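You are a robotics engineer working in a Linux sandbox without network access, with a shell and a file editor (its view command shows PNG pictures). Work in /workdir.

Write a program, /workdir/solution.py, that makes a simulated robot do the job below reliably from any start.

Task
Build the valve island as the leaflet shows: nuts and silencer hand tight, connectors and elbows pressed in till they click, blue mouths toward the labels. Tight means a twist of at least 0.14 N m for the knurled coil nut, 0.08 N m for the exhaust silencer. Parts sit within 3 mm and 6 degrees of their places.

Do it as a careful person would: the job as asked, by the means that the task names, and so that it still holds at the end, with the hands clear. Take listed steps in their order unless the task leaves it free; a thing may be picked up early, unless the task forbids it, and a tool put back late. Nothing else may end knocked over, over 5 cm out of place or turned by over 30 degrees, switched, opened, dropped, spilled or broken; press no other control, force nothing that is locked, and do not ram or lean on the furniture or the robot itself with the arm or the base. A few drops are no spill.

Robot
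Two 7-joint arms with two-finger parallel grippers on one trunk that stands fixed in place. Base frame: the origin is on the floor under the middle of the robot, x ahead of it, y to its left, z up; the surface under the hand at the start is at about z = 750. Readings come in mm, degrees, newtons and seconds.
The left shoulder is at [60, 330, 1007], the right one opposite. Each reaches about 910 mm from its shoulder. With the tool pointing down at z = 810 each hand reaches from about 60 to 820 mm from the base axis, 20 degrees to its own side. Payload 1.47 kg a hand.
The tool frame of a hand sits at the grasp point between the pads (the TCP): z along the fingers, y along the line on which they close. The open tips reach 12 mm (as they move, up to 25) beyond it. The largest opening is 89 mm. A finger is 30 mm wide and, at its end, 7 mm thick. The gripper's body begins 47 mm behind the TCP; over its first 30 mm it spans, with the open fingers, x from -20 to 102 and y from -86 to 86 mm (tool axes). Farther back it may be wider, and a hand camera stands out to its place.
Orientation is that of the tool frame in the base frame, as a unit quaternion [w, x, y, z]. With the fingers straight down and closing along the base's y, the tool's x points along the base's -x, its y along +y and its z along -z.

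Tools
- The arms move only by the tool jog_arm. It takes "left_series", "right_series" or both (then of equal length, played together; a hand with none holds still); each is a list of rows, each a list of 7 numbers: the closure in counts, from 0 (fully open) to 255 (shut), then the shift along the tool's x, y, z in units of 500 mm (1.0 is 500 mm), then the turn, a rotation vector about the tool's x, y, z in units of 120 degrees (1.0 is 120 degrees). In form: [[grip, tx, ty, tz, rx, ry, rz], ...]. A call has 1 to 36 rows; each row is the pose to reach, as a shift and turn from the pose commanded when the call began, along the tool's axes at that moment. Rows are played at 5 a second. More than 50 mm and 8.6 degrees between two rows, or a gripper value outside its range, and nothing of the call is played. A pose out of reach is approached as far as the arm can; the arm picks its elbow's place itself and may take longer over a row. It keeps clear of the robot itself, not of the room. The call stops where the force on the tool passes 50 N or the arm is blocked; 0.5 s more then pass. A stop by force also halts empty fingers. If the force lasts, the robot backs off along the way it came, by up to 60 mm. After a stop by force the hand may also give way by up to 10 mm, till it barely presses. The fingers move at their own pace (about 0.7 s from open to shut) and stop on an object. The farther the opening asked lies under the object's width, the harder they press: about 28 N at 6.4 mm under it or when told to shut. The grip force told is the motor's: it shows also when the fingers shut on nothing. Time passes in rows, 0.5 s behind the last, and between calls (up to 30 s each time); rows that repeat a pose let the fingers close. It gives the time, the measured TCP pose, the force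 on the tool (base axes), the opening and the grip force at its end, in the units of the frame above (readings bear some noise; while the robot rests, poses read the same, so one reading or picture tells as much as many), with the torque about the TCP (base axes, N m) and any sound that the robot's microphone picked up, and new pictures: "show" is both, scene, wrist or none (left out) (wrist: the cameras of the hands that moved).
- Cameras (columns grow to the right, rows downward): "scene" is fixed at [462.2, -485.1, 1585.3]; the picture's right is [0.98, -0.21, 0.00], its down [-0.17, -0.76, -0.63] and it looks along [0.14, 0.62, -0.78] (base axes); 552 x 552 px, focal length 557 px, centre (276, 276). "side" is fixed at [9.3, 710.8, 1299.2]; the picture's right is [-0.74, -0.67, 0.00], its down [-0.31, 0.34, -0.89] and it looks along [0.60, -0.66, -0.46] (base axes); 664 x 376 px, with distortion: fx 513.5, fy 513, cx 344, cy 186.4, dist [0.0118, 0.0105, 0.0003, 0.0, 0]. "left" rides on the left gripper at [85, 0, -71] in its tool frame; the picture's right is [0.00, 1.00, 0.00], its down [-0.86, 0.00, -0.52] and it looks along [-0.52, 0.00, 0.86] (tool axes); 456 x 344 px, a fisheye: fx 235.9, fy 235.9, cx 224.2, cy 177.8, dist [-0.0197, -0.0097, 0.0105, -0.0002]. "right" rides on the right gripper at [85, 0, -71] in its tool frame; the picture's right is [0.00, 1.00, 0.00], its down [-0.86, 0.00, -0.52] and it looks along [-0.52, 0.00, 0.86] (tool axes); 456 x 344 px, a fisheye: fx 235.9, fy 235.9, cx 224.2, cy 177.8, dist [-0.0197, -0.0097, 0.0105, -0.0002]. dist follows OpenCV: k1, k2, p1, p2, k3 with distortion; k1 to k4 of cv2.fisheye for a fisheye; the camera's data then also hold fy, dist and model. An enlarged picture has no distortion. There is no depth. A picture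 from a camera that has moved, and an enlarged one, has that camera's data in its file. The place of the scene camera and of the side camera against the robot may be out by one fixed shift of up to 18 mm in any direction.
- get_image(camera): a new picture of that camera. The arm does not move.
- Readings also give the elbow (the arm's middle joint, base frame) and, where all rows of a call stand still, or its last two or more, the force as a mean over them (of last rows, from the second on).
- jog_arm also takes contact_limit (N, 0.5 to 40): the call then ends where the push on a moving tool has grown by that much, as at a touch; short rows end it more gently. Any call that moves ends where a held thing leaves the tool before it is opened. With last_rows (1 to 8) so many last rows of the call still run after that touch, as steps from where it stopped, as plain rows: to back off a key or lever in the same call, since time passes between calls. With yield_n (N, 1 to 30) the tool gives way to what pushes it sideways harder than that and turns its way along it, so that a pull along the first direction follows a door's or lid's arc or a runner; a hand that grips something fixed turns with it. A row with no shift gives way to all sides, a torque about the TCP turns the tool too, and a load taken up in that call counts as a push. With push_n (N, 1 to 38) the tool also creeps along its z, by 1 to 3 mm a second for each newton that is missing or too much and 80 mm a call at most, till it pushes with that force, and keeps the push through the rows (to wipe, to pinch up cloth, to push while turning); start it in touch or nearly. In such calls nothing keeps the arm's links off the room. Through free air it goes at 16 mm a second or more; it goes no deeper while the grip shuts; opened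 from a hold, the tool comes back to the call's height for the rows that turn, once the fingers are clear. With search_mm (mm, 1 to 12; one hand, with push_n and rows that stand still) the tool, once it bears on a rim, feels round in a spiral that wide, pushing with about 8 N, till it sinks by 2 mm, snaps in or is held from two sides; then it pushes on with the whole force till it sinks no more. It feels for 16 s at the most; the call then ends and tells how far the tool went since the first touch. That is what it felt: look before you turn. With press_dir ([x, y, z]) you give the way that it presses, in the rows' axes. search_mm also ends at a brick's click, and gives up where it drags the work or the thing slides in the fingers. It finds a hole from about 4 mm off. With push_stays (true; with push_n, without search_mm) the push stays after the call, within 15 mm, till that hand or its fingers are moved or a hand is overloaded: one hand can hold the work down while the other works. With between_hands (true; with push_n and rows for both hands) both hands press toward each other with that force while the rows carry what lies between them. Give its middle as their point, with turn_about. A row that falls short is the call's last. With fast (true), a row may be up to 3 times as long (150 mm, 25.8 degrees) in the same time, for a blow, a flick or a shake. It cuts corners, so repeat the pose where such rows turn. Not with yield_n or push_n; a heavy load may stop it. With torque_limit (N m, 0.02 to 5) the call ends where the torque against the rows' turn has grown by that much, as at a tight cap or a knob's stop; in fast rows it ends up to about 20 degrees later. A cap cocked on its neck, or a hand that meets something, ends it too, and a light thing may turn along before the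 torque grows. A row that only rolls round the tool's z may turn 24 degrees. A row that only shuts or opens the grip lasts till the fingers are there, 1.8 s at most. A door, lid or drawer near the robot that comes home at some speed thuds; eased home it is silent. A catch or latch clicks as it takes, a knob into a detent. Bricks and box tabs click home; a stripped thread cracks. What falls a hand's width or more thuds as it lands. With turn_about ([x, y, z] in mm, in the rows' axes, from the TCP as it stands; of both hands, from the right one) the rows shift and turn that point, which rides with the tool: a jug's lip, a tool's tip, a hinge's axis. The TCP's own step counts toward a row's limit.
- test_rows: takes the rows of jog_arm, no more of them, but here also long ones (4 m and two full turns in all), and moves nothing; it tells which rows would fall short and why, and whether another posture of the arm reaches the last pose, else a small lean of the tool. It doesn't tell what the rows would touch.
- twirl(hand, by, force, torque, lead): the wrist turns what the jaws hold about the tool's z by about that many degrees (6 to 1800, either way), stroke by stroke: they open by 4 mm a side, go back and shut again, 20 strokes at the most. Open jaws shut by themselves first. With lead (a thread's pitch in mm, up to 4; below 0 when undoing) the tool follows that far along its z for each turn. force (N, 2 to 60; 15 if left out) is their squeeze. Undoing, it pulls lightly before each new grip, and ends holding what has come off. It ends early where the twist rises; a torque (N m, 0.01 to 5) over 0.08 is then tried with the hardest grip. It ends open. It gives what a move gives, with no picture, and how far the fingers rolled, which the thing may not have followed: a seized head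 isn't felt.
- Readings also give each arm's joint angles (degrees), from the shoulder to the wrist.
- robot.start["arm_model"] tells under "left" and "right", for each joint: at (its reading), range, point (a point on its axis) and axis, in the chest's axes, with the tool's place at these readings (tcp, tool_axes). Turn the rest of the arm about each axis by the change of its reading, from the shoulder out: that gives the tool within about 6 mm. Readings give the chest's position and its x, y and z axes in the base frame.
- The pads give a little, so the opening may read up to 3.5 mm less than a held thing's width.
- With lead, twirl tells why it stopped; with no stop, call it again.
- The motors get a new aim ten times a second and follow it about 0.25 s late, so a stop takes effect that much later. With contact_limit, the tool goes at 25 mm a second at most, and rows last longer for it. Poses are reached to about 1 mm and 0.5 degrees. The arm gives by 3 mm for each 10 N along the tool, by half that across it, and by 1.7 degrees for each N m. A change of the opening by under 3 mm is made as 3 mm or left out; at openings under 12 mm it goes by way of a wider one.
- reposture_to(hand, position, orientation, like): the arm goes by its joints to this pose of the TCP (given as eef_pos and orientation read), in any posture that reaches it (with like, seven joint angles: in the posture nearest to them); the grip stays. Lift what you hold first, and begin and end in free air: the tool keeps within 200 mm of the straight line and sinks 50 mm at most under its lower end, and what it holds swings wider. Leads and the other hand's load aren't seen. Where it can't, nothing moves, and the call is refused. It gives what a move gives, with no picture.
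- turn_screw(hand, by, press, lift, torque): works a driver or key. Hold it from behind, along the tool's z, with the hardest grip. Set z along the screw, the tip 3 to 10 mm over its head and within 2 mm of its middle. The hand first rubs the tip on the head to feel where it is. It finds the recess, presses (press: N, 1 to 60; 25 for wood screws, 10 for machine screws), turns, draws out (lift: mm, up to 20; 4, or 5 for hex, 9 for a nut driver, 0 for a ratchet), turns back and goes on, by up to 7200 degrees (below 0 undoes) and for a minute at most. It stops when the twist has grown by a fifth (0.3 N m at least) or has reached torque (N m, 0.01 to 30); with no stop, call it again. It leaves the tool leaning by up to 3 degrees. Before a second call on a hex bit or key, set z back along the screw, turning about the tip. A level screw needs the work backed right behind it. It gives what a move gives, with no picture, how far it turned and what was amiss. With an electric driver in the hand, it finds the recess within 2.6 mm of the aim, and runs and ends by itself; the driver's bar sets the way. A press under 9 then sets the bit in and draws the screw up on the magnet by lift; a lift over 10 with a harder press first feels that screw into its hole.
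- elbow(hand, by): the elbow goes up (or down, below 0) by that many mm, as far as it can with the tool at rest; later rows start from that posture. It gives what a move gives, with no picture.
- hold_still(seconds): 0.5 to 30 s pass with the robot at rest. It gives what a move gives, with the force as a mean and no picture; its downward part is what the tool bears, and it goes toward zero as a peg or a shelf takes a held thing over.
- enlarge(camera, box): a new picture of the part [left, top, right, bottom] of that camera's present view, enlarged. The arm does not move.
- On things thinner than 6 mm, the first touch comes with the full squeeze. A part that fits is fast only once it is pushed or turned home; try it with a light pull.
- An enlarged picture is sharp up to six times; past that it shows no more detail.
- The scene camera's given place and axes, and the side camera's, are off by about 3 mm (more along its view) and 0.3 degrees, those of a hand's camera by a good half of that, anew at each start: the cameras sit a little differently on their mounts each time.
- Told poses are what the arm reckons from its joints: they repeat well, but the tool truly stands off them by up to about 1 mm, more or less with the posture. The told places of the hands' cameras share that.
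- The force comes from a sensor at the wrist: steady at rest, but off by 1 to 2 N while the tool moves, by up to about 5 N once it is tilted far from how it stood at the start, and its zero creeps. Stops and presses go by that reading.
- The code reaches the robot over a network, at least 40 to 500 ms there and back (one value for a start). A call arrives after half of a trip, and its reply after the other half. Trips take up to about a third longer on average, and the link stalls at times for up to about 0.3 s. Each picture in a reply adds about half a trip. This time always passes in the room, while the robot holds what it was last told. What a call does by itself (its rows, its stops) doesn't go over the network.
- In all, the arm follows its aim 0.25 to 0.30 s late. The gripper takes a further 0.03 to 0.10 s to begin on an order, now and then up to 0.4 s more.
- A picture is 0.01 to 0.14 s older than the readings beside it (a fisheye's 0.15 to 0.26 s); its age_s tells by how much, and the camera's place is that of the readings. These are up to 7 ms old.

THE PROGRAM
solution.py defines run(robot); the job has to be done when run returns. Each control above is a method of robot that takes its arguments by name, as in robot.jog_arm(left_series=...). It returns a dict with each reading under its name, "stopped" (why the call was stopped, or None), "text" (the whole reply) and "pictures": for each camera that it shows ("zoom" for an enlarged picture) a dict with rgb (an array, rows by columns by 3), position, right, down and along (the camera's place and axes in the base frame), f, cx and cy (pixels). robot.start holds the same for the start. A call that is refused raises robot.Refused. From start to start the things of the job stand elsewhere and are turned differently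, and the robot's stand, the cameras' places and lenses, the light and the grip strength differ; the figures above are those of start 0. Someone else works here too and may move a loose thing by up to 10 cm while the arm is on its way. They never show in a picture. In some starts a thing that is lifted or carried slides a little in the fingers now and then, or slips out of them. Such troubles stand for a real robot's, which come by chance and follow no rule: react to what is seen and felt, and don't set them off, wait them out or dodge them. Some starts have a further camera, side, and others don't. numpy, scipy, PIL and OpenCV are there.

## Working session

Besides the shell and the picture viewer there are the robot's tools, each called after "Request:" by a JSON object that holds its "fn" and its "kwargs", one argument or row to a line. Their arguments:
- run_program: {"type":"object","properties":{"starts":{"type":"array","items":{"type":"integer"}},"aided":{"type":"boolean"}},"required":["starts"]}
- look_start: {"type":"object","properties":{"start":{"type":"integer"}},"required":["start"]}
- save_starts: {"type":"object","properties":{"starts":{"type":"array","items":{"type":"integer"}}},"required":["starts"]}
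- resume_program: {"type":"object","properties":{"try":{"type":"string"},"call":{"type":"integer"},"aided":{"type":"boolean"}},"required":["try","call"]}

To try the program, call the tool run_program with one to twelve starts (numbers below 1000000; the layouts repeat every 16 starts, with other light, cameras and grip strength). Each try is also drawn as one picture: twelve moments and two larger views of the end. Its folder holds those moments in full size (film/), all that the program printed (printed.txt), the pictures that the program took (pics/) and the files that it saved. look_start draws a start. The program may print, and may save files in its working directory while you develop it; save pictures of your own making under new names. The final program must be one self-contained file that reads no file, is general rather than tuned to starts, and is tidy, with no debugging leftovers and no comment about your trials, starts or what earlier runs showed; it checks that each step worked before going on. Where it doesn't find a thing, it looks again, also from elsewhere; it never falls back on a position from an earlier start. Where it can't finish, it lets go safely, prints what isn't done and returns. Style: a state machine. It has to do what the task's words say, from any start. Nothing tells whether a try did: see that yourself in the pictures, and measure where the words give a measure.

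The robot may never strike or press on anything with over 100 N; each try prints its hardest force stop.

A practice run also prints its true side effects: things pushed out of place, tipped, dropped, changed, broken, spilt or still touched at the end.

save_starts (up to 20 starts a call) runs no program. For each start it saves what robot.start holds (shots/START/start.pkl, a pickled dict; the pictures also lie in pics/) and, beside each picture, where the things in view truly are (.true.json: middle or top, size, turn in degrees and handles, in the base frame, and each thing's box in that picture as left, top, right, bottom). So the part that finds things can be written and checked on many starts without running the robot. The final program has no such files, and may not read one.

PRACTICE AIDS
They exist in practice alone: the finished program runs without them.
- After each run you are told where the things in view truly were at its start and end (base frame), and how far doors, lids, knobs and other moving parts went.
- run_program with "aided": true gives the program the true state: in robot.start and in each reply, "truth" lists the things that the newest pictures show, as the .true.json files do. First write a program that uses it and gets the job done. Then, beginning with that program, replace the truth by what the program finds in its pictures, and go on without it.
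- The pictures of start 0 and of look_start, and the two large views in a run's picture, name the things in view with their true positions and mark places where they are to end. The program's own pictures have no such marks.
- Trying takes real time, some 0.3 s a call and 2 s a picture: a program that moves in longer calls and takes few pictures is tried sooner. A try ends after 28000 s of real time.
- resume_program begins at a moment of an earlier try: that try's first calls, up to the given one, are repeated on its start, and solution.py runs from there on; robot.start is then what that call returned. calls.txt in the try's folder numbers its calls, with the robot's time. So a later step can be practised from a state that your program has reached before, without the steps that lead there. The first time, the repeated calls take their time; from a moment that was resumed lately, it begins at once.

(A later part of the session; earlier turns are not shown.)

```bash
cd /workdir && cat src/d_world.py src/e_arm.py
```

```text
# ------------------------------------------------------------------------------------------ the work place

CELL = 2.0
CORNER = np.array([100.0, -700.0])
CELLS = np.stack(np.meshgrid(np.arange(100, 1100, CELL), np.arange(-700, 700, CELL), [TABLE], indexing="ij"), -1)[:, :, 0]
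LEVEL, TILTED = (2, 2, 0, 0, 0, 6), (1, 1, 1, 5, 5, 5)   # how far a guess at a part's pose may be off


def cells_of(points):
    cells = np.rint((points[..., :2] - CORNER) / CELL).astype(int)
    return np.clip(cells[..., 0], 0, CELLS.shape[0] - 1), np.clip(cells[..., 1], 0, CELLS.shape[1] - 1)


def raise_over(heights, solids):
    """Raises a height map to the tops of the solids."""
    for solid in solids:
        (left, near), (right, far) = np.transpose(cells_of(np.array([solid.points.min(0), solid.points.max(0)])))
        patch = heights[left:right + 1, near:far + 1]
        above = CELLS[left:right + 1, near:far + 1].reshape(-1, 3) + 1000 * Z
        drop = cast([solid], above, np.tile(-Z, (len(above), 1)))[1]
        np.maximum(patch, (TABLE + 1000 - drop).reshape(patch.shape), out=patch, casting="unsafe")
    return heights


def yaws(period, step):
    return [turn(angle * Z) for angle in np.arange(0, max(period, 1), step)]


def likely_parts(kind, seed, clues, heights):
    """Parts near the seed, level and tilted, that lie low and cover the most of the clues; found by hill climbing."""
    points, normals, colours = kind.skin
    heights = cv2.erode(heights, round_brush(1))

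    def scores(poses):
        spots = carry(poses, points)
        facing = [(clue.view.eye - seed) / norm(clue.view.eye - seed) @ poses[:, :3, :3] @ normals.T for clue in clues]
        covered = np.mean([clue.at(spots, colours) * area.clip(0) for clue, area in zip(clues, facing)], 0).sum(1)
        sunk = (heights[cells_of(spots)] - spots[..., 2]).clip(0, 3).mean(1)
        return covered - 0.15 * sunk - 0.002 * poses[:, 2, 3]

    def jiggled(poses, count, spread):
        poses = np.repeat(poses, count, 0)
        steps = RANDOM.normal(0, spread, (len(poses), 6))
        poses[:, :3, :3] = Rotation.from_rotvec(steps[:, 3:], degrees=True).as_matrix() @ poses[:, :3, :3]
        poses[:, :3, 3] += steps[:, :3]
        return poses

    def climb(start, climbers, freedom):
        poses = jiggled([start], 60 * climbers, np.repeat((kind.radius / 3, 180), 3) * freedom)
        poses = poses[scores(poses).argsort()[-climbers:]]
        for size in np.geomspace(1.3, 0.12, 16):
            broods = jiggled(poses, 16, np.repeat((3, 15), 3) * size * freedom).reshape(-1, 16, 4, 4)
            broods[:, 0] = poses
            poses = broods[np.arange(climbers), scores(broods.reshape(-1, 4, 4)).reshape(-1, 16).argmax(1)]
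        return poses[scores(poses).argsort()[::-1]] @ shift(*-kind.middle)

    floor = np.percentile(heights[cells_of(grid(seed, 4, 2))], 30)
    level = [climb(shift(*seed[:2], floor) @ kind.resting(up) @ shift(*kind.middle), 5, (1, 1, 0, 0, 0, 1))[0]
             for up in kind.rests]
    tilted = []
    for pose in climb(shift(*seed), 40, 1):
        if not kind.period:
            pose = pose @ turn(np.degrees(np.arctan2(pose[2, 1], pose[2, 0])) * Z)
        if not any(is_near(pose, other, np.inf, 28) for other in tilted):
            tilted.append(pose)
    return [Part(kind, pose, floor > TABLE) for pose in level] + [Part(kind, pose, True) for pose in tilted[:8]]


@dataclass(eq=False)
class Slot:
    """A part's place on the manifold."""
    kind: Kind
    seat: np.ndarray
    filled: bool = False


class World:
    """What is known of the table: the fixed things, the loose parts and the fitted ones."""

    def __init__(self):
        self.manifold = self.fixture = self.strip = self.table = self.clutter = None
        self.leaflet, self.loose = [], []
        self.slots = [Slot(kind, shift(*seat)) for kind in KINDS for seat in kind.seats]
        self.ground = np.full(CELLS.shape[:2], TABLE + 200, np.float32)

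    @property
    def middle(self):
        return carry(self.manifold, 88 * X)

    def island(self, without=None):
        """The manifold with what is fitted to it, in its own frame."""
        return MANIFOLD + [solid for slot in self.slots if slot.filled and slot is not without
                           for solid in placed(slot.kind.solids, slot.seat)]

    def fixed_solids(self, without=None):
        return placed(self.island(without), self.manifold) + self.surroundings()

    def surroundings(self):
        return placed(FIXTURE, self.fixture) + placed(STRIP, self.strip) + self.leaflet

    def loose_solids(self, without=None):
        return [solid for part in self.loose if part is not without for solid in part.solids]

    def heights(self, without=None):
        fitted = self.island()[len(MANIFOLD):]
        return raise_over(self.ground.copy(), (fitted and placed(fitted, self.manifold)) + self.loose_solids(without))

    def map_out(self, views):
        """Finds the manifold, the strip, the leaflet and the table's edges; tells whether they were all there."""
        total, weights = np.zeros((*CELLS.shape[:2], ANY), np.float32), np.zeros(CELLS.shape[:2], np.float32)
        for view in views:
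            pixels = view.project(CELLS)
            weight = np.clip(np.minimum(pixels, view.size - pixels).min(2), 0, None) ** 3
            total += sample(view.colours, pixels) * weight[..., None]
            weights += weight
        seen = total / (weights[..., None] + 1e-9)
        bulky = cv2.morphologyEx(np.uint8(seen[..., GREEN] < 0.5), cv2.MORPH_OPEN, round_brush(30 / CELL))
        self.fixture = self.manifold = self.locate(MANIFOLD + FIXTURE, PLATE_TOP, 360, seen, weights == 0, views)
        if self.manifold is None:
            return False
        level = np.full(CELLS.shape[:2], TABLE, np.float32)
        covered = cv2.dilate(np.uint8(raise_over(level.copy(), placed(FIXTURE, self.fixture)) > TABLE), round_brush(3))
        self.strip = self.locate(STRIP, STRIP_TOP, 180, seen, (bulky | covered) > 0, views)
        if self.strip is None:
            return False
        near_fixture = cv2.dilate(covered, round_brush(50 / CELL)) > 0
        bulky[near_fixture] = 0
        behind_front_edge = np.cumsum(bulky == 0, axis=0) * CELL > 20
        self.table = (bulky == 0) & behind_front_edge & (abs(CELLS[..., 1]) < 640) & (CELLS[..., 0] < 960)
        self.find_leaflet(bulky & (seen[..., WHITE] > 0.5) & (CELLS[..., 0] > self.manifold[0, 3]))
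        sloped = cv2.dilate(np.uint8(raise_over(level.copy(), self.leaflet) > TABLE), round_brush(4)) > 0
        level[(bulky > 0) & (weights > 0) & behind_front_edge & ~sloped & (seen[..., WHITE] < 0.5)] = TABLE + 220
        self.clutter = level
        self.settle()
        return True

    def settle(self):
        self.ground = raise_over(self.clutter.copy(), placed(MANIFOLD, self.manifold) + self.surroundings())

    def is_on_manifold(self, part):
        x, y, z = carry(inv(self.manifold), part.middle)
        return -40 < x < 216 and -62 < y < 58 and z > 0

    @staticmethod
    def locate(solids, top, period, seen, hidden, views):
        """The pose of a fixed thing: roughly from the map of colours, then from its edges in the pictures."""
        gain = gains(seen, np.where(hidden, ANY, GREEN))[::2, ::2]
        points = CELLS[::2, ::2]
        centre = points[len(points) // 2, points.shape[1] // 2]
        corners = np.concatenate([solid.points for solid in solids])
        middle = (corners.min(0) + corners.max(0)) / 2 * (1, 1, 0)
        poses = [shift(*centre[:2], top) @ yaw @ shift(*-middle) for yaw in yaws(period, 5)]
        pose, score, area = best_match(solids, poses, centre + 1e4 * Z, gain, points, norm(corners - middle).max())
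        near = [view for view in views if view.inside(view.project(carry(pose, middle)), -60)]
        if score < 0.4 * area or not near:
            return None
        pose, support = fit(solids, pose, near, [], (8, 8, 0, 0, 0, 4), shift(*carry(pose, middle)), (14, 10, 6, 4, 2.5))
        return pose if support > 0.2 else None

    def find_leaflet(self, white):
        count, labels, stats, _ = cv2.connectedComponentsWithStats(np.uint8(white))
        if count < 2 or stats[1:, cv2.CC_STAT_AREA].max() * CELL ** 2 < 8000:
            return
        sheet = labels == 1 + stats[1:, cv2.CC_STAT_AREA].argmax()
        columns = np.flatnonzero(sheet.any(0))
        front = CELLS[sheet.argmax(0)[columns], columns]
        lines = []
        for yaw in np.arange(-45, 45, 0.5):
            ahead, across = carry(turn(-yaw * Z), front)[:, :2].T
            on_line = abs(ahead - np.percentile(ahead, 25)) < 4
            lines.append((on_line.sum(), yaw, ahead[on_line].mean(), across[on_line].min(), across[on_line].max()))
        _, yaw, ahead, right, left = max(lines)
        pose = turn(yaw * Z) @ shift(ahead - 4, (left + right) / 2, TABLE)
        self.leaflet = placed([leaflet_solid(left - right + 70)], pose)

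    def chart(self, view, centre, half, step, known):
        """A level grid of points with the gains that the picture gives there against the known things."""
        points = grid(centre, half, step)
        rays = points.reshape(-1, 3) - view.eye
        expected, far = cast(known + view.gripper, view.eye, rays)
        in_front = far < norm(rays) * (1 - 10 / (view.eye[2] - centre[2]))
        pixels = view.project(points)
        expected = np.where(in_front | ~view.inside(pixels).ravel(), ANY, expected).reshape(pixels.shape[:2])
        return points, gains(sample(view.colours, pixels), expected)

    def support(self, view, part, known):
        """How well the picture bears the part out (about 1 at best), its area in sight, and its whole area."""
        step = part.kind.radius / 22
        points, gain = self.chart(view, part.middle, part.kind.radius * 1.3, step, known)
        look = cast(part.solids, view.eye, points.reshape(-1, 3) - view.eye)[0]
        values = gain.reshape(len(look), -1)[np.arange(len(look)), look][np.isin(look, part.kind.colours)]
        in_sight = np.count_nonzero(values)
        return values.sum() / max(in_sight, 1), in_sight * step ** 2, len(values) * step ** 2

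    def rests(self, kind, view, pixel):
        """The heights on which a part seen at this pixel may rest, each with the sides that may be up."""
        ray = view.rays(pixel[None])[0]
        for floor, sides in [(TABLE, kind.rests)] + [(STRIP_TOP - kind.depth, [Z])] * bool(kind.holes):
            spot = view.eye + ray * (floor + 10 + (floor > TABLE) * kind.depth - view.eye[2]) / ray[2]
            if floor == TABLE or (abs(self.ground[cells_of(grid(spot, 24, 4))] - STRIP_TOP) < 1).any():
                yield floor, sides, spot

    def may_rest(self, part, floor):
        if floor > TABLE:
            return any(norm((carry(self.strip, x * X) - part.pose[:3, 3])[:2]) < 5 for x in part.kind.holes)
        return self.ground[cells_of(grid(part.middle, 4, 2))].min() < TABLE + 7 and self.table[cells_of(part.middle)]

    def identify(self, view, pixel, kinds, known, reach=16):
        """The part that best explains what is seen round the pixel, or None."""
        guesses = []
        for kind in kinds:
            half, step = kind.radius * 1.25, max(1.2, kind.radius / 15)
            for floor, rests, spot in self.rests(kind, view, pixel):
                points, gain = self.chart(view, spot, half + reach, step, known)
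                for up in rests:
                    poses = [shift(*spot[:2], floor) @ yaw @ kind.resting(up)
                             for yaw in yaws(kind.period if abs(up[2]) else 360, 15)]
                    pose, score, area = best_match(kind.solids, poses, view.eye, gain, points, half)
                    if score > 0.35 * area and self.may_rest(Part(kind, pose), floor):
                        guesses.append((score, up is rests[0] or abs(up @ rests[0]) > 0.5 > abs(up[2]), Part(kind, pose)))
        best = max((guess[0] for guess in guesses), default=0)
        return self.best_of([(part, 1.25 if usual else 1) for score, usual, part in guesses if score > 0.7 * best],
                            [view], known)

    def judge(self, part, views, known):
        """Fits the part to the pictures; gives how much of them it explains, and the share of its edges found."""
        part.pose, edges = fit(part.kind.solids, part.pose, views, known, LEVEL if part.level else TILTED,
                               shift(*part.middle))
        supports, in_sight, _ = np.transpose([self.support(view, part, known) for view in views])
        gain = supports @ in_sight
        return gain * (0.5 + edges) * (gain > 0.4 * in_sight.sum() > 40), edges

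    def best_of(self, guesses, views, known, least_edges=0.0):
        """The best of these pairs of a part and the favour that it gets, or None if the pictures bear none out."""
        best, most = None, 0
        for part, favour in guesses:
            merit, edges = self.judge(part, views, known)
            if merit * favour > most and edges >= least_edges:
                best, most = part, merit * favour
        return best

    def update(self, view):
        """Corrects or drops the loose parts that should be in the picture, and adds those that it shows besides.

        Gives the places of the things that it can't make out.
        """
        fixed, riddles = self.fixed_solids(), []
        for part in [part for part in self.loose if view.inside(view.project(part.middle))]:
            support, in_sight, area = self.support(view, part, fixed + self.loose_solids(part))
            if in_sight > 0.6 * area and support < 0.3:
                self.loose.remove(part)
            elif in_sight > 0.8 * area:
                part.pose = fit(part.kind.solids, part.pose, [view], fixed + self.loose_solids(part), LEVEL,
                                shift(*part.middle))[0]
        pixels = view.lattice(3)
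        rays = view.rays(pixels.reshape(-1, 2))
        seen = sample(view.colours, pixels)
        spots = view.eye + rays * ((TABLE + 10 - view.eye[2]) / np.minimum(rays[:, 2:], -0.05))
        spots = spots.reshape(*pixels.shape[:2], 3)
        area = abs(np.cross(*np.gradient(spots, axis=(0, 1)))[..., 2])
        known = fixed + self.loose_solids()
        expected = cast(known + view.gripper, view.eye, rays)[0].reshape(area.shape)
        odd = np.uint8((gains(seen, expected).max(2) > 0.5) & self.table[cells_of(spots)] & (area < 60))
        brush = round_brush(max(1, 2.2 / np.sqrt(np.median(area))))
        for _ in range(24):
            odd = cv2.morphologyEx(odd, cv2.MORPH_OPEN, brush)
            if not odd.any():
                break
            peak = np.unravel_index(cv2.distanceTransform(odd, cv2.DIST_L2, 3).argmax(), odd.shape)
            labels = cv2.connectedComponents(odd)[1]
            blob = (labels == labels[peak]) & (norm(spots - spots[peak]) < 35)
            amount = (seen * area[..., None])[blob].sum(0)[:METAL]
            kinds = [kind for kind in KINDS if amount[kind.solids[0].colour] > max(60, 0.25 * amount.sum())]
            whole = view.inside(pixels[blob], 4).all()
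            part = self.identify(view, pixels[blob].mean(0), kinds, known) if whole else None
            if part:
                self.loose = [other for other in self.loose if norm(other.middle - part.middle) > 14] + [part]
                known = fixed + self.loose_solids()
                blob = (cast(part.solids, view.eye, rays)[0] != GREEN).reshape(odd.shape)
                blob[peak] = True
            elif whole and kinds:
                riddles.append(spots[peak])
            odd[blob] = 0
        return riddles

    def examine(self, views, centre):
        """Finds the parts round the centre, however they lie, from pictures taken from several sides."""
        for view in views:
            self.update(view)
        fixed = self.fixed_solids()
        for part in list(self.loose):
            showing = [view for view in views if view.inside(view.project(part.middle), 20)]
            if len(showing) > 1 and abs(part.middle - centre).max() < 140:
                merit, edges = self.judge(part, showing, fixed + self.loose_solids(part))
                if part.lodged or not merit or edges < 0.6:
                    self.loose.remove(part)
        spots = np.concatenate([grid((*centre[:2], z), 150, 3).reshape(-1, 3) for z in TABLE + np.arange(8, 80, 4)])
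        spots = spots[self.table[cells_of(spots)]]
        colours, clues = [BLACK, WHITE, RED, BROWN], None
        for _ in range(12):
            if not clues:
                known, heights = fixed + self.loose_solids(), self.heights()
                clues = [Clue(view, known) for view in views]
                over = spots[:, 2] - heights[cells_of(spots)]
                evidence = np.mean([clue.at(spots[:, None], colours, broad=True) for clue in clues], 0)
                evidence *= np.where(over > 0, 1 - abs(over - 10) / 100, 0)[:, None]
            if evidence.max() < 0.35:
                break
            spot, colour = np.unravel_index(evidence.argmax(), evidence.shape)
            guesses = [(part, 1.1 if part.level else 1) for kind in KINDS if kind.solids[0].colour == colours[colour]
                       for part in likely_parts(kind, spots[spot], clues, heights)]
            part = self.best_of(guesses, views, known, least_edges=0.35)
            if part:
                self.loose.append(part)
                clues = None
            apart = norm(spots - spots[spot]) > 15
            spots, evidence = spots[apart], evidence[apart]


# ------------------------------------------------------------------------------------------ arms

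WIDEST = 88.9
PARKED = (-25, -42, 0, 144, 0, 78)
EASY_RANGE = (-170, -110, -30, 30, -125, 12, -168), (170, 112, 30, 160, 125, 170, 168)


class Camera:
    """A hand's camera: its lens, its told place on the tool, what that is off by, and how it sees the table."""

    def __init__(self, picture, tool):
        self.focal, self.centre = picture["f"], np.array([picture["cx"], picture["cy"]])
        self.size = np.array(picture["rgb"].shape[1::-1])
        self.mount = inv(tool) @ frame_of(picture["right"], picture["down"], picture["along"], picture["position"])
        self.correction = np.eye(4)
        self.table = np.array([-0.46, -0.14, 4.7], np.float32)

    def box(self, tool, point, half):
        """The part of the fisheye picture that shows this far round the point."""
        local = carry(inv(tool @ self.mount), point)
        aside = norm(local[:2]) + 1e-6
        pixel = self.centre + self.focal * np.arctan2(aside, local[2]) * local[:2] / aside
        reach = np.clip(self.focal * np.arctan(half / norm(local)), 40, 130)
        pixel = np.clip(pixel, reach, self.size - reach)
        return [int(value) for value in (*(pixel - reach), *(pixel + reach))]


class Arm:
    """One arm with its gripper and its camera."""

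    def __init__(self, robot, hand):
        self.robot, self.hand = robot, hand
        self.side = 1 if hand == "left" else -1
        self.kinematics = Kinematics(robot.start, hand)
        self.screw_sense = np.sign(self.kinematics.axes[6] @ self.kinematics.tool[:3, 2])
        self.shoulder = self.kinematics.points[0]
        self.parked_hand = self.kinematics.forward(np.r_[PARKED, 0])[0][0, :3, 3]
        self.clicks = 0
        self.read(robot.start)
        self.aim, self.opening = self.pose, WIDEST
        self.camera = Camera(robot.start["pictures"][hand], self.pose)

    def read(self, reply):
        self.reply = reply
        self.pose = shift(*reply[self.hand + "_eef_pos"])
        self.pose[:3, :3] = Rotation.from_quat(np.roll(reply[self.hand + "_orientation"], -1)).as_matrix()
        self.joints = np.array(reply[self.hand + "_joint angles"])
        self.width = reply[self.hand + "_gripper_width"]
        self.clicks += "snap" in reply.get("text", "")

    def homeward(self, point):
        """The level way from the point to where this arm works best."""
        return (450 * X + 250 * self.side * Y - point) * (1, 1, 0)

    def postures(self, poses, near=None, easy=True):
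        """The postures for these poses of the tool, and whether each is one that the arm can take, or work in easily."""
        poses, model = np.array(poses), self.kinematics
        seeds = np.zeros((len(poses), 7)) + ((0, 15, 0, 105, 0, 55, 0) if near is None else near)
        if near is None:
            wrist = carry(poses, [-240 * Z])[:, 0] - model.points[0]
            seeds[:, 0] = np.degrees(np.arctan2(wrist[:, 1], wrist[:, 0])) * model.axes[0, 2]
            tools, _, axes = model.forward(seeds)
            seeds[:, 6] = (turn_vector(poses @ inv(tools)) * axes[:, 6]).sum(1)
        joints, reached = model.inverse(poses, seeds, upright=near is None)
        low, high = EASY_RANGE if easy else (model.low, model.high)
        return joints, reached & ((joints >= low) & (joints <= high)).all(1)

    def play(self, steps, **limits):
        """Plays rows of shifts and turns from the present aim; tells whether they ran to their end."""
        closure = float(np.clip(255 * (1 - self.opening / WIDEST), 0, 255))
        rows = [[closure, *map(float, np.divide(step, [500] * 3 + [120] * 3))] for step in steps]
        self.read(self.robot.jog_arm(**{self.hand + "_series": rows}, **limits))
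        stop, end = self.reply["stopped"] or "", self.aim @ nudge(steps[-1])
        done = not stop and "out of reach" not in self.reply["text"] and "push_n" not in limits
        if "on the row's line" in stop:
            line, gone = (end - self.aim)[:3, 3], (self.pose - self.aim)[:3, 3]
            self.aim = shift(*line * (line @ gone) / (line @ line + 1e-9) - gone) @ self.pose
        else:
            self.aim = end if done else self.pose
        return done

    def move(self, pose, stride=40, **limits):
        """Goes straight to the pose; tells whether nothing stopped it."""
        way = inv(self.aim) @ pose
        way = np.r_[way[:3, 3], turn_vector(way)]
        count = int(np.clip(np.ceil(max(norm(way[:3]) / stride, norm(way[3:]) / 7)), 1, 35))
        return self.play([way * min(row / count, 1) for row in range(1, count + 2)], **limits)

    def move_exactly(self, pose):
        """Goes to the pose, a second time if it lands farther off than the arm's scatter explains."""
        if self.move(pose) and norm((pose - self.pose)[:2, 3]) > 1:
            self.aim = self.pose
            self.move(pose)

    def feel_round(self):
        """Bears down lightly and circles till what is held sinks in."""
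        self.play([np.zeros(6)] * 2, push_n=4, search_mm=3, press_dir=(-self.pose[2, :3]).tolist())

    def lift(self, height, stride=40, **limits):
        return self.move(shift(z=height) @ self.aim, stride, **limits)

    def roll(self, angle, lead=0.0, axis=0.0, fast=False, **limits):
        """Turns about a line along the tool's z, at this x, and follows a thread's lead."""
        angles = np.linspace(0, angle, int(abs(angle) // (25.5 if fast else 23.5)) + 2)[1:]
        return self.play([np.r_[axis * X - carry(turn(step * Z), axis * X) + lead * step / 360 * Z, step * Z]
                          for step in angles], fast=fast, **limits)

    def grip(self, opening):
        self.opening = opening
        self.play([np.zeros(6)] * 2)

    def swing(self, joints):
        """Goes to the posture by the joints; tells whether nothing stopped it."""
        start = self.joints
        hops = int(abs(joints - start).max() // 130) + 1
        for hop in range(1, hops + 1):
            like = start + (joints - start) * hop / hops
            pose = self.kinematics.forward(like)[0][0]
            try:
                self.read(self.robot.reposture_to(
                    hand=self.hand, position=pose[:3, 3].tolist(), like=like.tolist(),
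                    orientation=np.roll(Rotation.from_matrix(pose[:3, :3]).as_quat(), 1).tolist()))
                self.aim = self.pose if self.reply["stopped"] else pose
            except self.robot.Refused:
                self.follow(like)
            if self.reply["stopped"]:
                return False
        return True

    def follow(self, joints):
        """Leads the tool along the way that it takes when the joints go to the posture."""
        count = int(abs(joints - self.joints).max() // 30) + 1
        for pose in self.kinematics.forward(np.linspace(self.joints, joints, count + 1)[1:])[0]:
            if not self.move(pose):
                break

    def look(self, point, half):
        """A picture of this far round the point, taken once the arm has come to rest."""
        self.read(self.robot.hold_still(seconds=0.8))
        reply = self.robot.enlarge(camera=self.hand, box=self.camera.box(self.pose, point, half))
        return View(reply["pictures"]["zoom"], self.pose, self.width, self.camera)
```

```bash
cd /workdir && cat src/f_plan.py
```

```text
# ------------------------------------------------------------------------------------------ planning

APPROACH = 60.0


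def box_points(boxes, spacing):
    """Points on the surfaces of the boxes."""
    clouds = []
    for box in boxes:
        axes = [np.linspace(low, high, int((high - low) / spacing) + 2) for low, high in box]
        points = np.array(list(product(*axes)))
        clouds.append(points[((points == points.min(0)) | (points == points.max(0))).any(1)])
    return np.concatenate(clouds)


@lru_cache
def finger_points(opening):
    boxes = finger_boxes(opening)
    return box_points(boxes[:3] + boxes[5:8], 4)


@lru_cache
def hand_points(opening):
    boxes = finger_boxes(opening)
    return box_points(boxes[3:5] + boxes[8:] + HAND_BOXES, 13)


class Room:
    """The free space over the table, from a height map."""

    def __init__(self, heights):
        self.heights, self.maps = heights, {}

    def clear(self, points, aside, above):
        """For each set of points, whether they all keep these distances from everything."""
        if aside not in self.maps:
            self.maps[aside] = cv2.dilate(self.heights, np.ones((2 * round(aside / CELL) + 1,) * 2, np.uint8))
        return (points[..., 2] > self.maps[aside][cells_of(points)] + above).all(-1)

    def takes_hand(self, tools, grasp, margin=2):
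        """For each pose of the tool, whether there is room for the hand and, given a margin, for its fingers."""
        free = self.clear(carry(tools, hand_points(grasp.opening)), 6, 5)
        for opening in () if margin is None else (grasp.width, grasp.opening):
            free[free] = self.clear(carry(tools[free], finger_points(opening)), margin, 0.4)
        return free

    def takes_arm(self, arm, joints):
        """For each posture, whether the links keep off the room and off the other arm, which is parked."""
        tools, points, _ = arm.kinematics.forward(joints)
        wrist, elbow = points[:, [5]], points[:, [3]]
        links = np.concatenate([carry(tools, [-100 * Z, -200 * Z, -245 * Z]), wrist + (elbow - wrist) * np.c_[0:1:5j]], 1)
        mirrored = links[..., :2] * (1, -1)
        apart = (norm(mirrored - arm.shoulder[:2]) > 240) & (norm(mirrored - arm.parked_hand[:2]) > 210)
        return self.clear(links[:, 1:], 54, 54) & apart.all(1)

    def route(self, arm, joints, cloud):
        """The lowest way to the posture that keeps clear: how far to rise, the postures to pass, how far to sink."""
        levels = TABLE + np.array([50, 65, 80, 100, 130, 180, 240, 300])
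        ends = []
        for pose, near in ((arm.aim, arm.joints), (arm.kinematics.forward(joints)[0][0], joints)):
            rises = np.unique(np.maximum(levels - carry(pose, cloud)[:, 2].min(), 0))
            poses = np.array([shift(z=rise) @ pose for rise in rises])
            postures, reached = arm.postures(poses, near, easy=False)
            ends.append(list(compress(zip(rises, postures), reached & self.clear(carry(poses, cloud), 12, 12))))
        pairs = sorted(product(*ends), key=lambda pair: pair[0][0] + pair[1][0])
        for shrug, ((rise, first), (sink, last)) in product((0, 7, 15), pairs):
            raised = np.eye(7)[1] * -shrug
            stops = [first + raised, last + raised, last] if shrug else [last]
            way = np.concatenate([np.linspace(start, end, int(abs(end - start).max() // 2) + 4)
                                  for start, end in zip([first] + stops, stops)])
            if self.takes_arm(arm, way).all() and self.clear(carry(arm.kinematics.forward(way)[0], cloud), 12, 12).all():
                return rise, stops, sink
        return None


@dataclass(eq=False)
class Grasp:
    tool: np.ndarray      # the tool's pose in the part's frame
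    width: float
    then_up: np.ndarray   # the side of the part that is up when it is set down
    penalty: float = 0.0
    gap: float = 4.0      # between the part and each open finger
    skew: float = 0.0     # the hand comes down turned by this much, and the part turns as the jaws shut

    @property
    def opening(self):
        return round(self.width + 2 * self.gap + abs(self.skew) / 2)


@dataclass(eq=False)
class Transfer:
    """One way of a part in a hand: from where it lies to its seat, to a hole of the strip, or to the table."""
    arm: Arm
    part: Part
    grasp: Grasp
    held: np.ndarray      # the part's pose in the tool's frame
    pick: np.ndarray      # the tool's pose
    joints: np.ndarray
    cost: float
    place: str = None     # "seat", "hole" or "table"; "aside" where a finger only pushes the part
    goal: np.ndarray = None
    goal_joints: np.ndarray = None

    @property
    def entry(self):
        """How far over its goal the part may first meet something."""
        return {"seat": self.part.kind.entry, "hole": self.part.kind.sink, "table": 0}[self.place]

    @property
    def hover(self):
        """The height over its goal from which the part is aimed; over the table it clears what may lie there."""
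        return self.entry + (50 if self.place == "table" else 20)

    def tool_over_goal(self, height):
        return shift(z=height) @ self.goal @ inv(self.held)

    def settled(self):
        """The part as it comes to rest when it is let go at the goal."""
        kind = self.part.kind
        floor = {"hole": STRIP_TOP - kind.depth, "table": TABLE}[self.place]
        return Part(kind, shift(z=floor - carry(self.goal, kind.points)[:, 2].min()) @ self.goal)


def tool_at(tips, approach, camera_side, width):
    return frame_of(camera_side, np.cross(approach, camera_side), approach, tips - approach * finger_tip(width))


def cos_sin(angle):
    return np.cos(np.radians(angle)), np.sin(np.radians(angle))


def fitting_grasps(kind):
    """Grasps from above with which an upright part can be put on its seat."""
    y, z, best = kind.hold
    width, grasps = kind.pinches[0][1], []
    for side, lean in product((best, -best) if kind.period == 360 else (best,), kind.leans):
        cos, sin = cos_sin(lean)
        grasps.append(Grasp(tool_at(np.array([0, y, z]), sin * Y - cos * Z, side * (cos * Y + sin * Z), width), width, Z,
                            200 * (side != best) + 15 * lean))
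    return grasps


def tipping_grasps(kind, up):
    """Slanted grasps whose finger tips just clear the table both before and after a quarter turn of the part."""
    grasps = []
    sides = [Z] if not up[2] else [side for side in kind.rests if not side[2]]
    for then_up, (lean, camera, penalty) in product(sides, ((30, 1, 0), (60, -1, 60))):
        across, (cos, sin) = np.cross(up, then_up), cos_sin(lean)
        middle, width = kind.pinches[abs(across).argmax()]
        tips = (up * ((kind.points @ up).min() + 16 * sin) + across * (across @ middle)
                + then_up * ((kind.points @ then_up).min() + kind.sink * then_up[2] + 16 * cos))
        grasps.append(Grasp(tool_at(tips, -cos * up - sin * then_up, camera * (cos * then_up - sin * up), width),
                            width, then_up, penalty))
    return grasps


def shifting_grasps(kind, up):
    """Grasps from above, across either level axis, that leave the part as it lies."""
    grasps = []
    floor, top = (kind.points @ up).min(), (kind.points @ up).max()
    for across, (middle, width) in zip((X, Y, Z), kind.pinches):
        along = np.cross(up, across)
        for lean, aside, higher, camera in product((0, -14, 14, -26, 26), (0, -4, 4, -8, 8), (0, 2.2, 4.8), (1, -1)):
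            cos, sin = cos_sin(lean)
            approach = -cos * up - sin * along
            depth = up @ middle - max(floor + 1.8 + 13 * abs(sin), top - 22) - higher
            if along.any() and depth > 1.2 - 8 * abs(sin):
                tool = tool_at(middle + approach * depth / cos + along * aside, approach,
                               camera * (cos * along - sin * up), width)
                penalty = 3 * abs(lean) + 10 * abs(aside) + 20 * higher + 2 * width
                grasps += [Grasp(tool, width, up, penalty + 100 * (4 - gap) + 20 * abs(skew), gap, skew)
                           for gap, skew in product((4, 2.5), (0, -8, 8, -15, 15))]
    return grasps


def pushing_fingers(part, way):
    """Upright poses of the tool with one finger just behind the part, edge on or flat on, each with its opening."""
    points, across = carry(part.pose, part.kind.points), np.cross(Z, way)
    behind, floor = ((part.middle - points) @ way).max() + 4, points[:, 2].min()
    for (camera, depth), opening, finger, aside, height in product(
            ((way, 16), (-way, 16), (across, 10), (-across, 10)), (0, 32, 88), (1, -1), (0, -3, 3),
            np.arange(floor + 2, part.middle[2] + 5, 2.5)):
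        tips = (part.middle - way * (behind + depth) + across * aside) * (1, 1, 0) + height * Z
        tool = tool_at(tips, -Z, camera, opening) @ shift(y=finger * (opening / 2 + 3.5) * bool(opening))
        yield tool, Grasp(inv(part.pose) @ tool, opening, part.up, opening + 10 * (abs(aside) + height - floor), gap=0)


def strain(joints):
    """A cost for stretched, folded or twisted postures."""
    low, high = np.transpose([(-60, 55), (-90, 48), (-90, 90), (55, 145), (-55, 55), (30, 180), (-155, 155)])
    return 4 * abs(joints - joints.clip(low, high)).sum(1)


class Planner:
    """Finds the next transfer that brings a part nearer to the seat."""

    def __init__(self, world, arms, busy, seat, failed):
        self.world, self.arms, self.busy, self.seat, self.failed = world, arms, busy, seat, failed

    def plan(self, parts):
        for way in (self.advance, self.shift_aside, self.clear_away, self.shove):
            for part in sorted(parts, key=lambda part: (-part.up[2], norm(part.middle - self.busy.pose[:3, 3]))):
                transfer = way(part, Room(self.world.heights(part)))
                if transfer:
                    return transfer
        return None

    def advance(self, part, room):
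        """Fits an upright part, or turns one that isn't by a quarter."""
        if part.lodged:
            return None
        if part.up[2] > 0:
            return self.to_seat(self.picks(part, fitting_grasps(part.kind), room), room)
        return self.to_rest(self.picks(part, tipping_grasps(part.kind, part.up), room), room)

    def shift_aside(self, part, room, onward=True):
        """Lays a part where there is room to go on with it."""
        grasps = shifting_grasps(part.kind, part.up)
        return self.to_rest(self.picks(part, grasps, room) or self.picks(part, grasps, room, margin=0), room, onward)

    def clear_away(self, part, room):
        return self.shift_aside(part, room, onward=False)

    def shove(self, part, room):
        """Pushes a hemmed-in part with one finger to where it can be taken, if possible without a fall."""
        core = carry(part.pose, part.kind.middle + 0.6 * part.kind.skin[0])
        grasps, floor = shifting_grasps(part.kind, part.up), carry(part.pose, part.kind.points)[:, 2].min()
        pushes, whole_room = [], Room(self.world.heights())
        for length, yaw in product((20, 35, 50, 70), yaws(360, 30)):
            way = (self.world.manifold @ yaw)[:3, 0]
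            steps = np.array([shift(*way * step) for step in np.arange(5, length + 1, 5)])
            end = carry(steps[-1], part.middle)
            if room.clear(carry(steps, core), 0, -1).all() and self.world.table[cells_of(end)]:
                pushes.append((length + 40 * (room.heights[cells_of(end)] < floor - 15), way, steps))
        for _, way, steps in sorted(pushes, key=lambda push: push[0]):
            options = [(tool, grasp) for tool, grasp in pushing_fingers(part, way)
                       if whole_room.takes_hand(tool[None], grasp)[0] and room.takes_hand(steps @ tool, grasp).all()]
            picks, moved = self.starts(part, options, room), Part(part.kind, steps[-1] @ part.pose)
            if picks and (not part.level or self.picks(moved, grasps, room)):
                return replace(min(picks, key=lambda pick: pick.cost), place="aside", goal=moved.pose)
        return None

    @staticmethod
    def workable(arm, tools, room):
        """The postures for these poses of the tool, and whether the arm can come down to each from above."""
        joints, good = arm.postures(tools)
        if good.any():
            good[good] = arm.postures(shift(z=APPROACH) @ tools[good], joints[good])[1] & room.takes_arm(arm, joints[good])
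        return joints, good

    def picks(self, part, grasps, room, margin=2):
        """The best few ways to take the part, from the first batch of these grasps that has any."""
        spins = np.arange(0, 360, part.kind.period or 20) if part.up[2] else [0]
        grasps, batch = sorted(grasps, key=lambda grasp: grasp.penalty), 200 // len(spins)
        for first in range(0, len(grasps), batch):
            options = []
            for grasp in grasps[first:first + batch]:
                skewed = shift(*part.middle) @ turn(grasp.skew * Z) @ shift(*-part.middle) @ part.pose
                tools = skewed @ np.array([turn(spin * Z) for spin in spins]) @ grasp.tool
                tools = tools[abs(tools[:, 2, 1]) < 0.15]
                options += [(tool, grasp) for tool in tools[room.takes_hand(tools, grasp, margin)]]
            picks = self.starts(part, options, room)
            if picks:
                return picks
        return []

    def starts(self, part, options, room):
        """For each arm, the best few of these pairs of a tool pose and a grasp that haven't failed before."""
        options = [(tool, grasp) for tool, grasp in options if not any(is_near(tool, other, 5, 12) for other in self.failed)]
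        picks = []
        for arm in self.arms if options else ():
            joints, good = self.workable(arm, np.array([tool for tool, _ in options]), room)
            costs = 0.5 * abs(joints - arm.joints).max(1) + strain(joints) + 40 * (arm is not self.busy)
            picks += sorted((Transfer(arm, part, grasp, inv(grasp.tool), tool, posture, cost + grasp.penalty)
                             for (tool, grasp), posture, cost in compress(zip(options, joints, costs), good)),
                            key=lambda pick: pick.cost)[:4]
        return picks

    def endings(self, pick, goals, place, room):
        """The transfers to those of the goals that the arm can reach."""
        tools = np.array(goals) @ inv(pick.held)
        free = room.takes_hand(tools, pick.grasp, None if place == "seat" else 2)
        if not free.any():
            return []
        joints, good = self.workable(pick.arm, tools[free], room)
        costs = pick.cost + 0.5 * abs(joints - pick.joints).max(1) + strain(joints)
        if place == "seat" and pick.part.kind.turns:
            costs += 3 * abs(joints[:, 6] * pick.arm.screw_sense + 135)
        return [replace(pick, place=place, goal=goal, goal_joints=posture, cost=cost)
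                for goal, posture, cost in compress(zip(compress(goals, free), joints, costs), good)]

    def to_seat(self, picks, room):
        transfers = []
        for pick in picks:
            goals = [self.seat @ yaw for yaw in yaws(360 if pick.part.kind.turns else 0, 20)]
            transfers += self.endings(pick, goals, "seat", room)
        return min(transfers, key=lambda transfer: transfer.cost, default=None)

    def to_rest(self, picks, room, onward=True):
        """The best transfer to a hole of the strip or a free spot; if asked, one from which the part can go on."""
        if not picks:
            return None
        part = picks[0].part
        kind, spots = part.kind, self.free_spots(part, room)
        holes = [self.world.strip @ shift(x, 0, -kind.sink) for x in kind.holes
                 if room.clear(grid(carry(self.world.strip, x * X), 8, 2).reshape(-1, 3), 0, -1)]
        for first in range(0, len(spots), 4):
            transfers = []
            for pick in picks:
                if not (kind.holes and pick.grasp.then_up[2] > 0):
                    drop = max(-kind.sink, 0) * (pick.grasp.then_up[2] > part.up[2])
                    goals = [shift(*spot + drop * Z) @ yaw @ kind.resting(pick.grasp.then_up)
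                             for spot in spots[first:first + 4] for yaw in yaws(360, 30)]
                    transfers += self.endings(pick, goals, "table", room)
                elif holes and first == 0:
                    transfers += self.endings(pick, [hole @ yaw for hole in holes for yaw in yaws(360, 15)], "hole", room)
            for transfer in sorted(transfers, key=lambda transfer: transfer.cost)[:12]:
                if not onward or self.advance(transfer.settled(), room):
                    return transfer
        return None

    def to_table(self, transfer):
        """A new ending for a part in the hand: a free spot, with the same side up as when it was taken."""
        room, part = Room(self.world.heights()), transfer.part
        pick = replace(transfer, held=inv(transfer.grasp.tool), joints=transfer.arm.joints)
        for spot in self.free_spots(part, room):
            goals = [shift(*spot + 3 * Z) @ yaw @ part.kind.resting(part.up) for yaw in yaws(360, 30)]
            transfers = self.endings(pick, goals, "table", room)
            if transfers:
                return min(transfers, key=lambda transfer: transfer.cost)
        return None

    def free_spots(self, part, room):
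        """Bare places of the table, well apart, the handiest first."""
        bare = np.uint8((room.heights <= TABLE) & self.world.table)
        space = cv2.distanceTransform(bare, cv2.DIST_L2, 5)[::10, ::10] * CELL
        spots, space = CELLS[::10, ::10][space > part.kind.radius + 22], space[space > part.kind.radius + 22]
        costs = (0.5 * norm(spots - part.middle) + 0.5 * norm(spots - self.seat[:3, 3]) + abs(spots[:, 0] - 490)
                 + 3 * np.maximum(80 - space, 0))
        chosen = []
        for spot in spots[costs.argsort()]:
            if len(chosen) < 16 and all(norm(spot - other) > 50 for other in chosen):
                chosen.append(spot)
        return chosen
```

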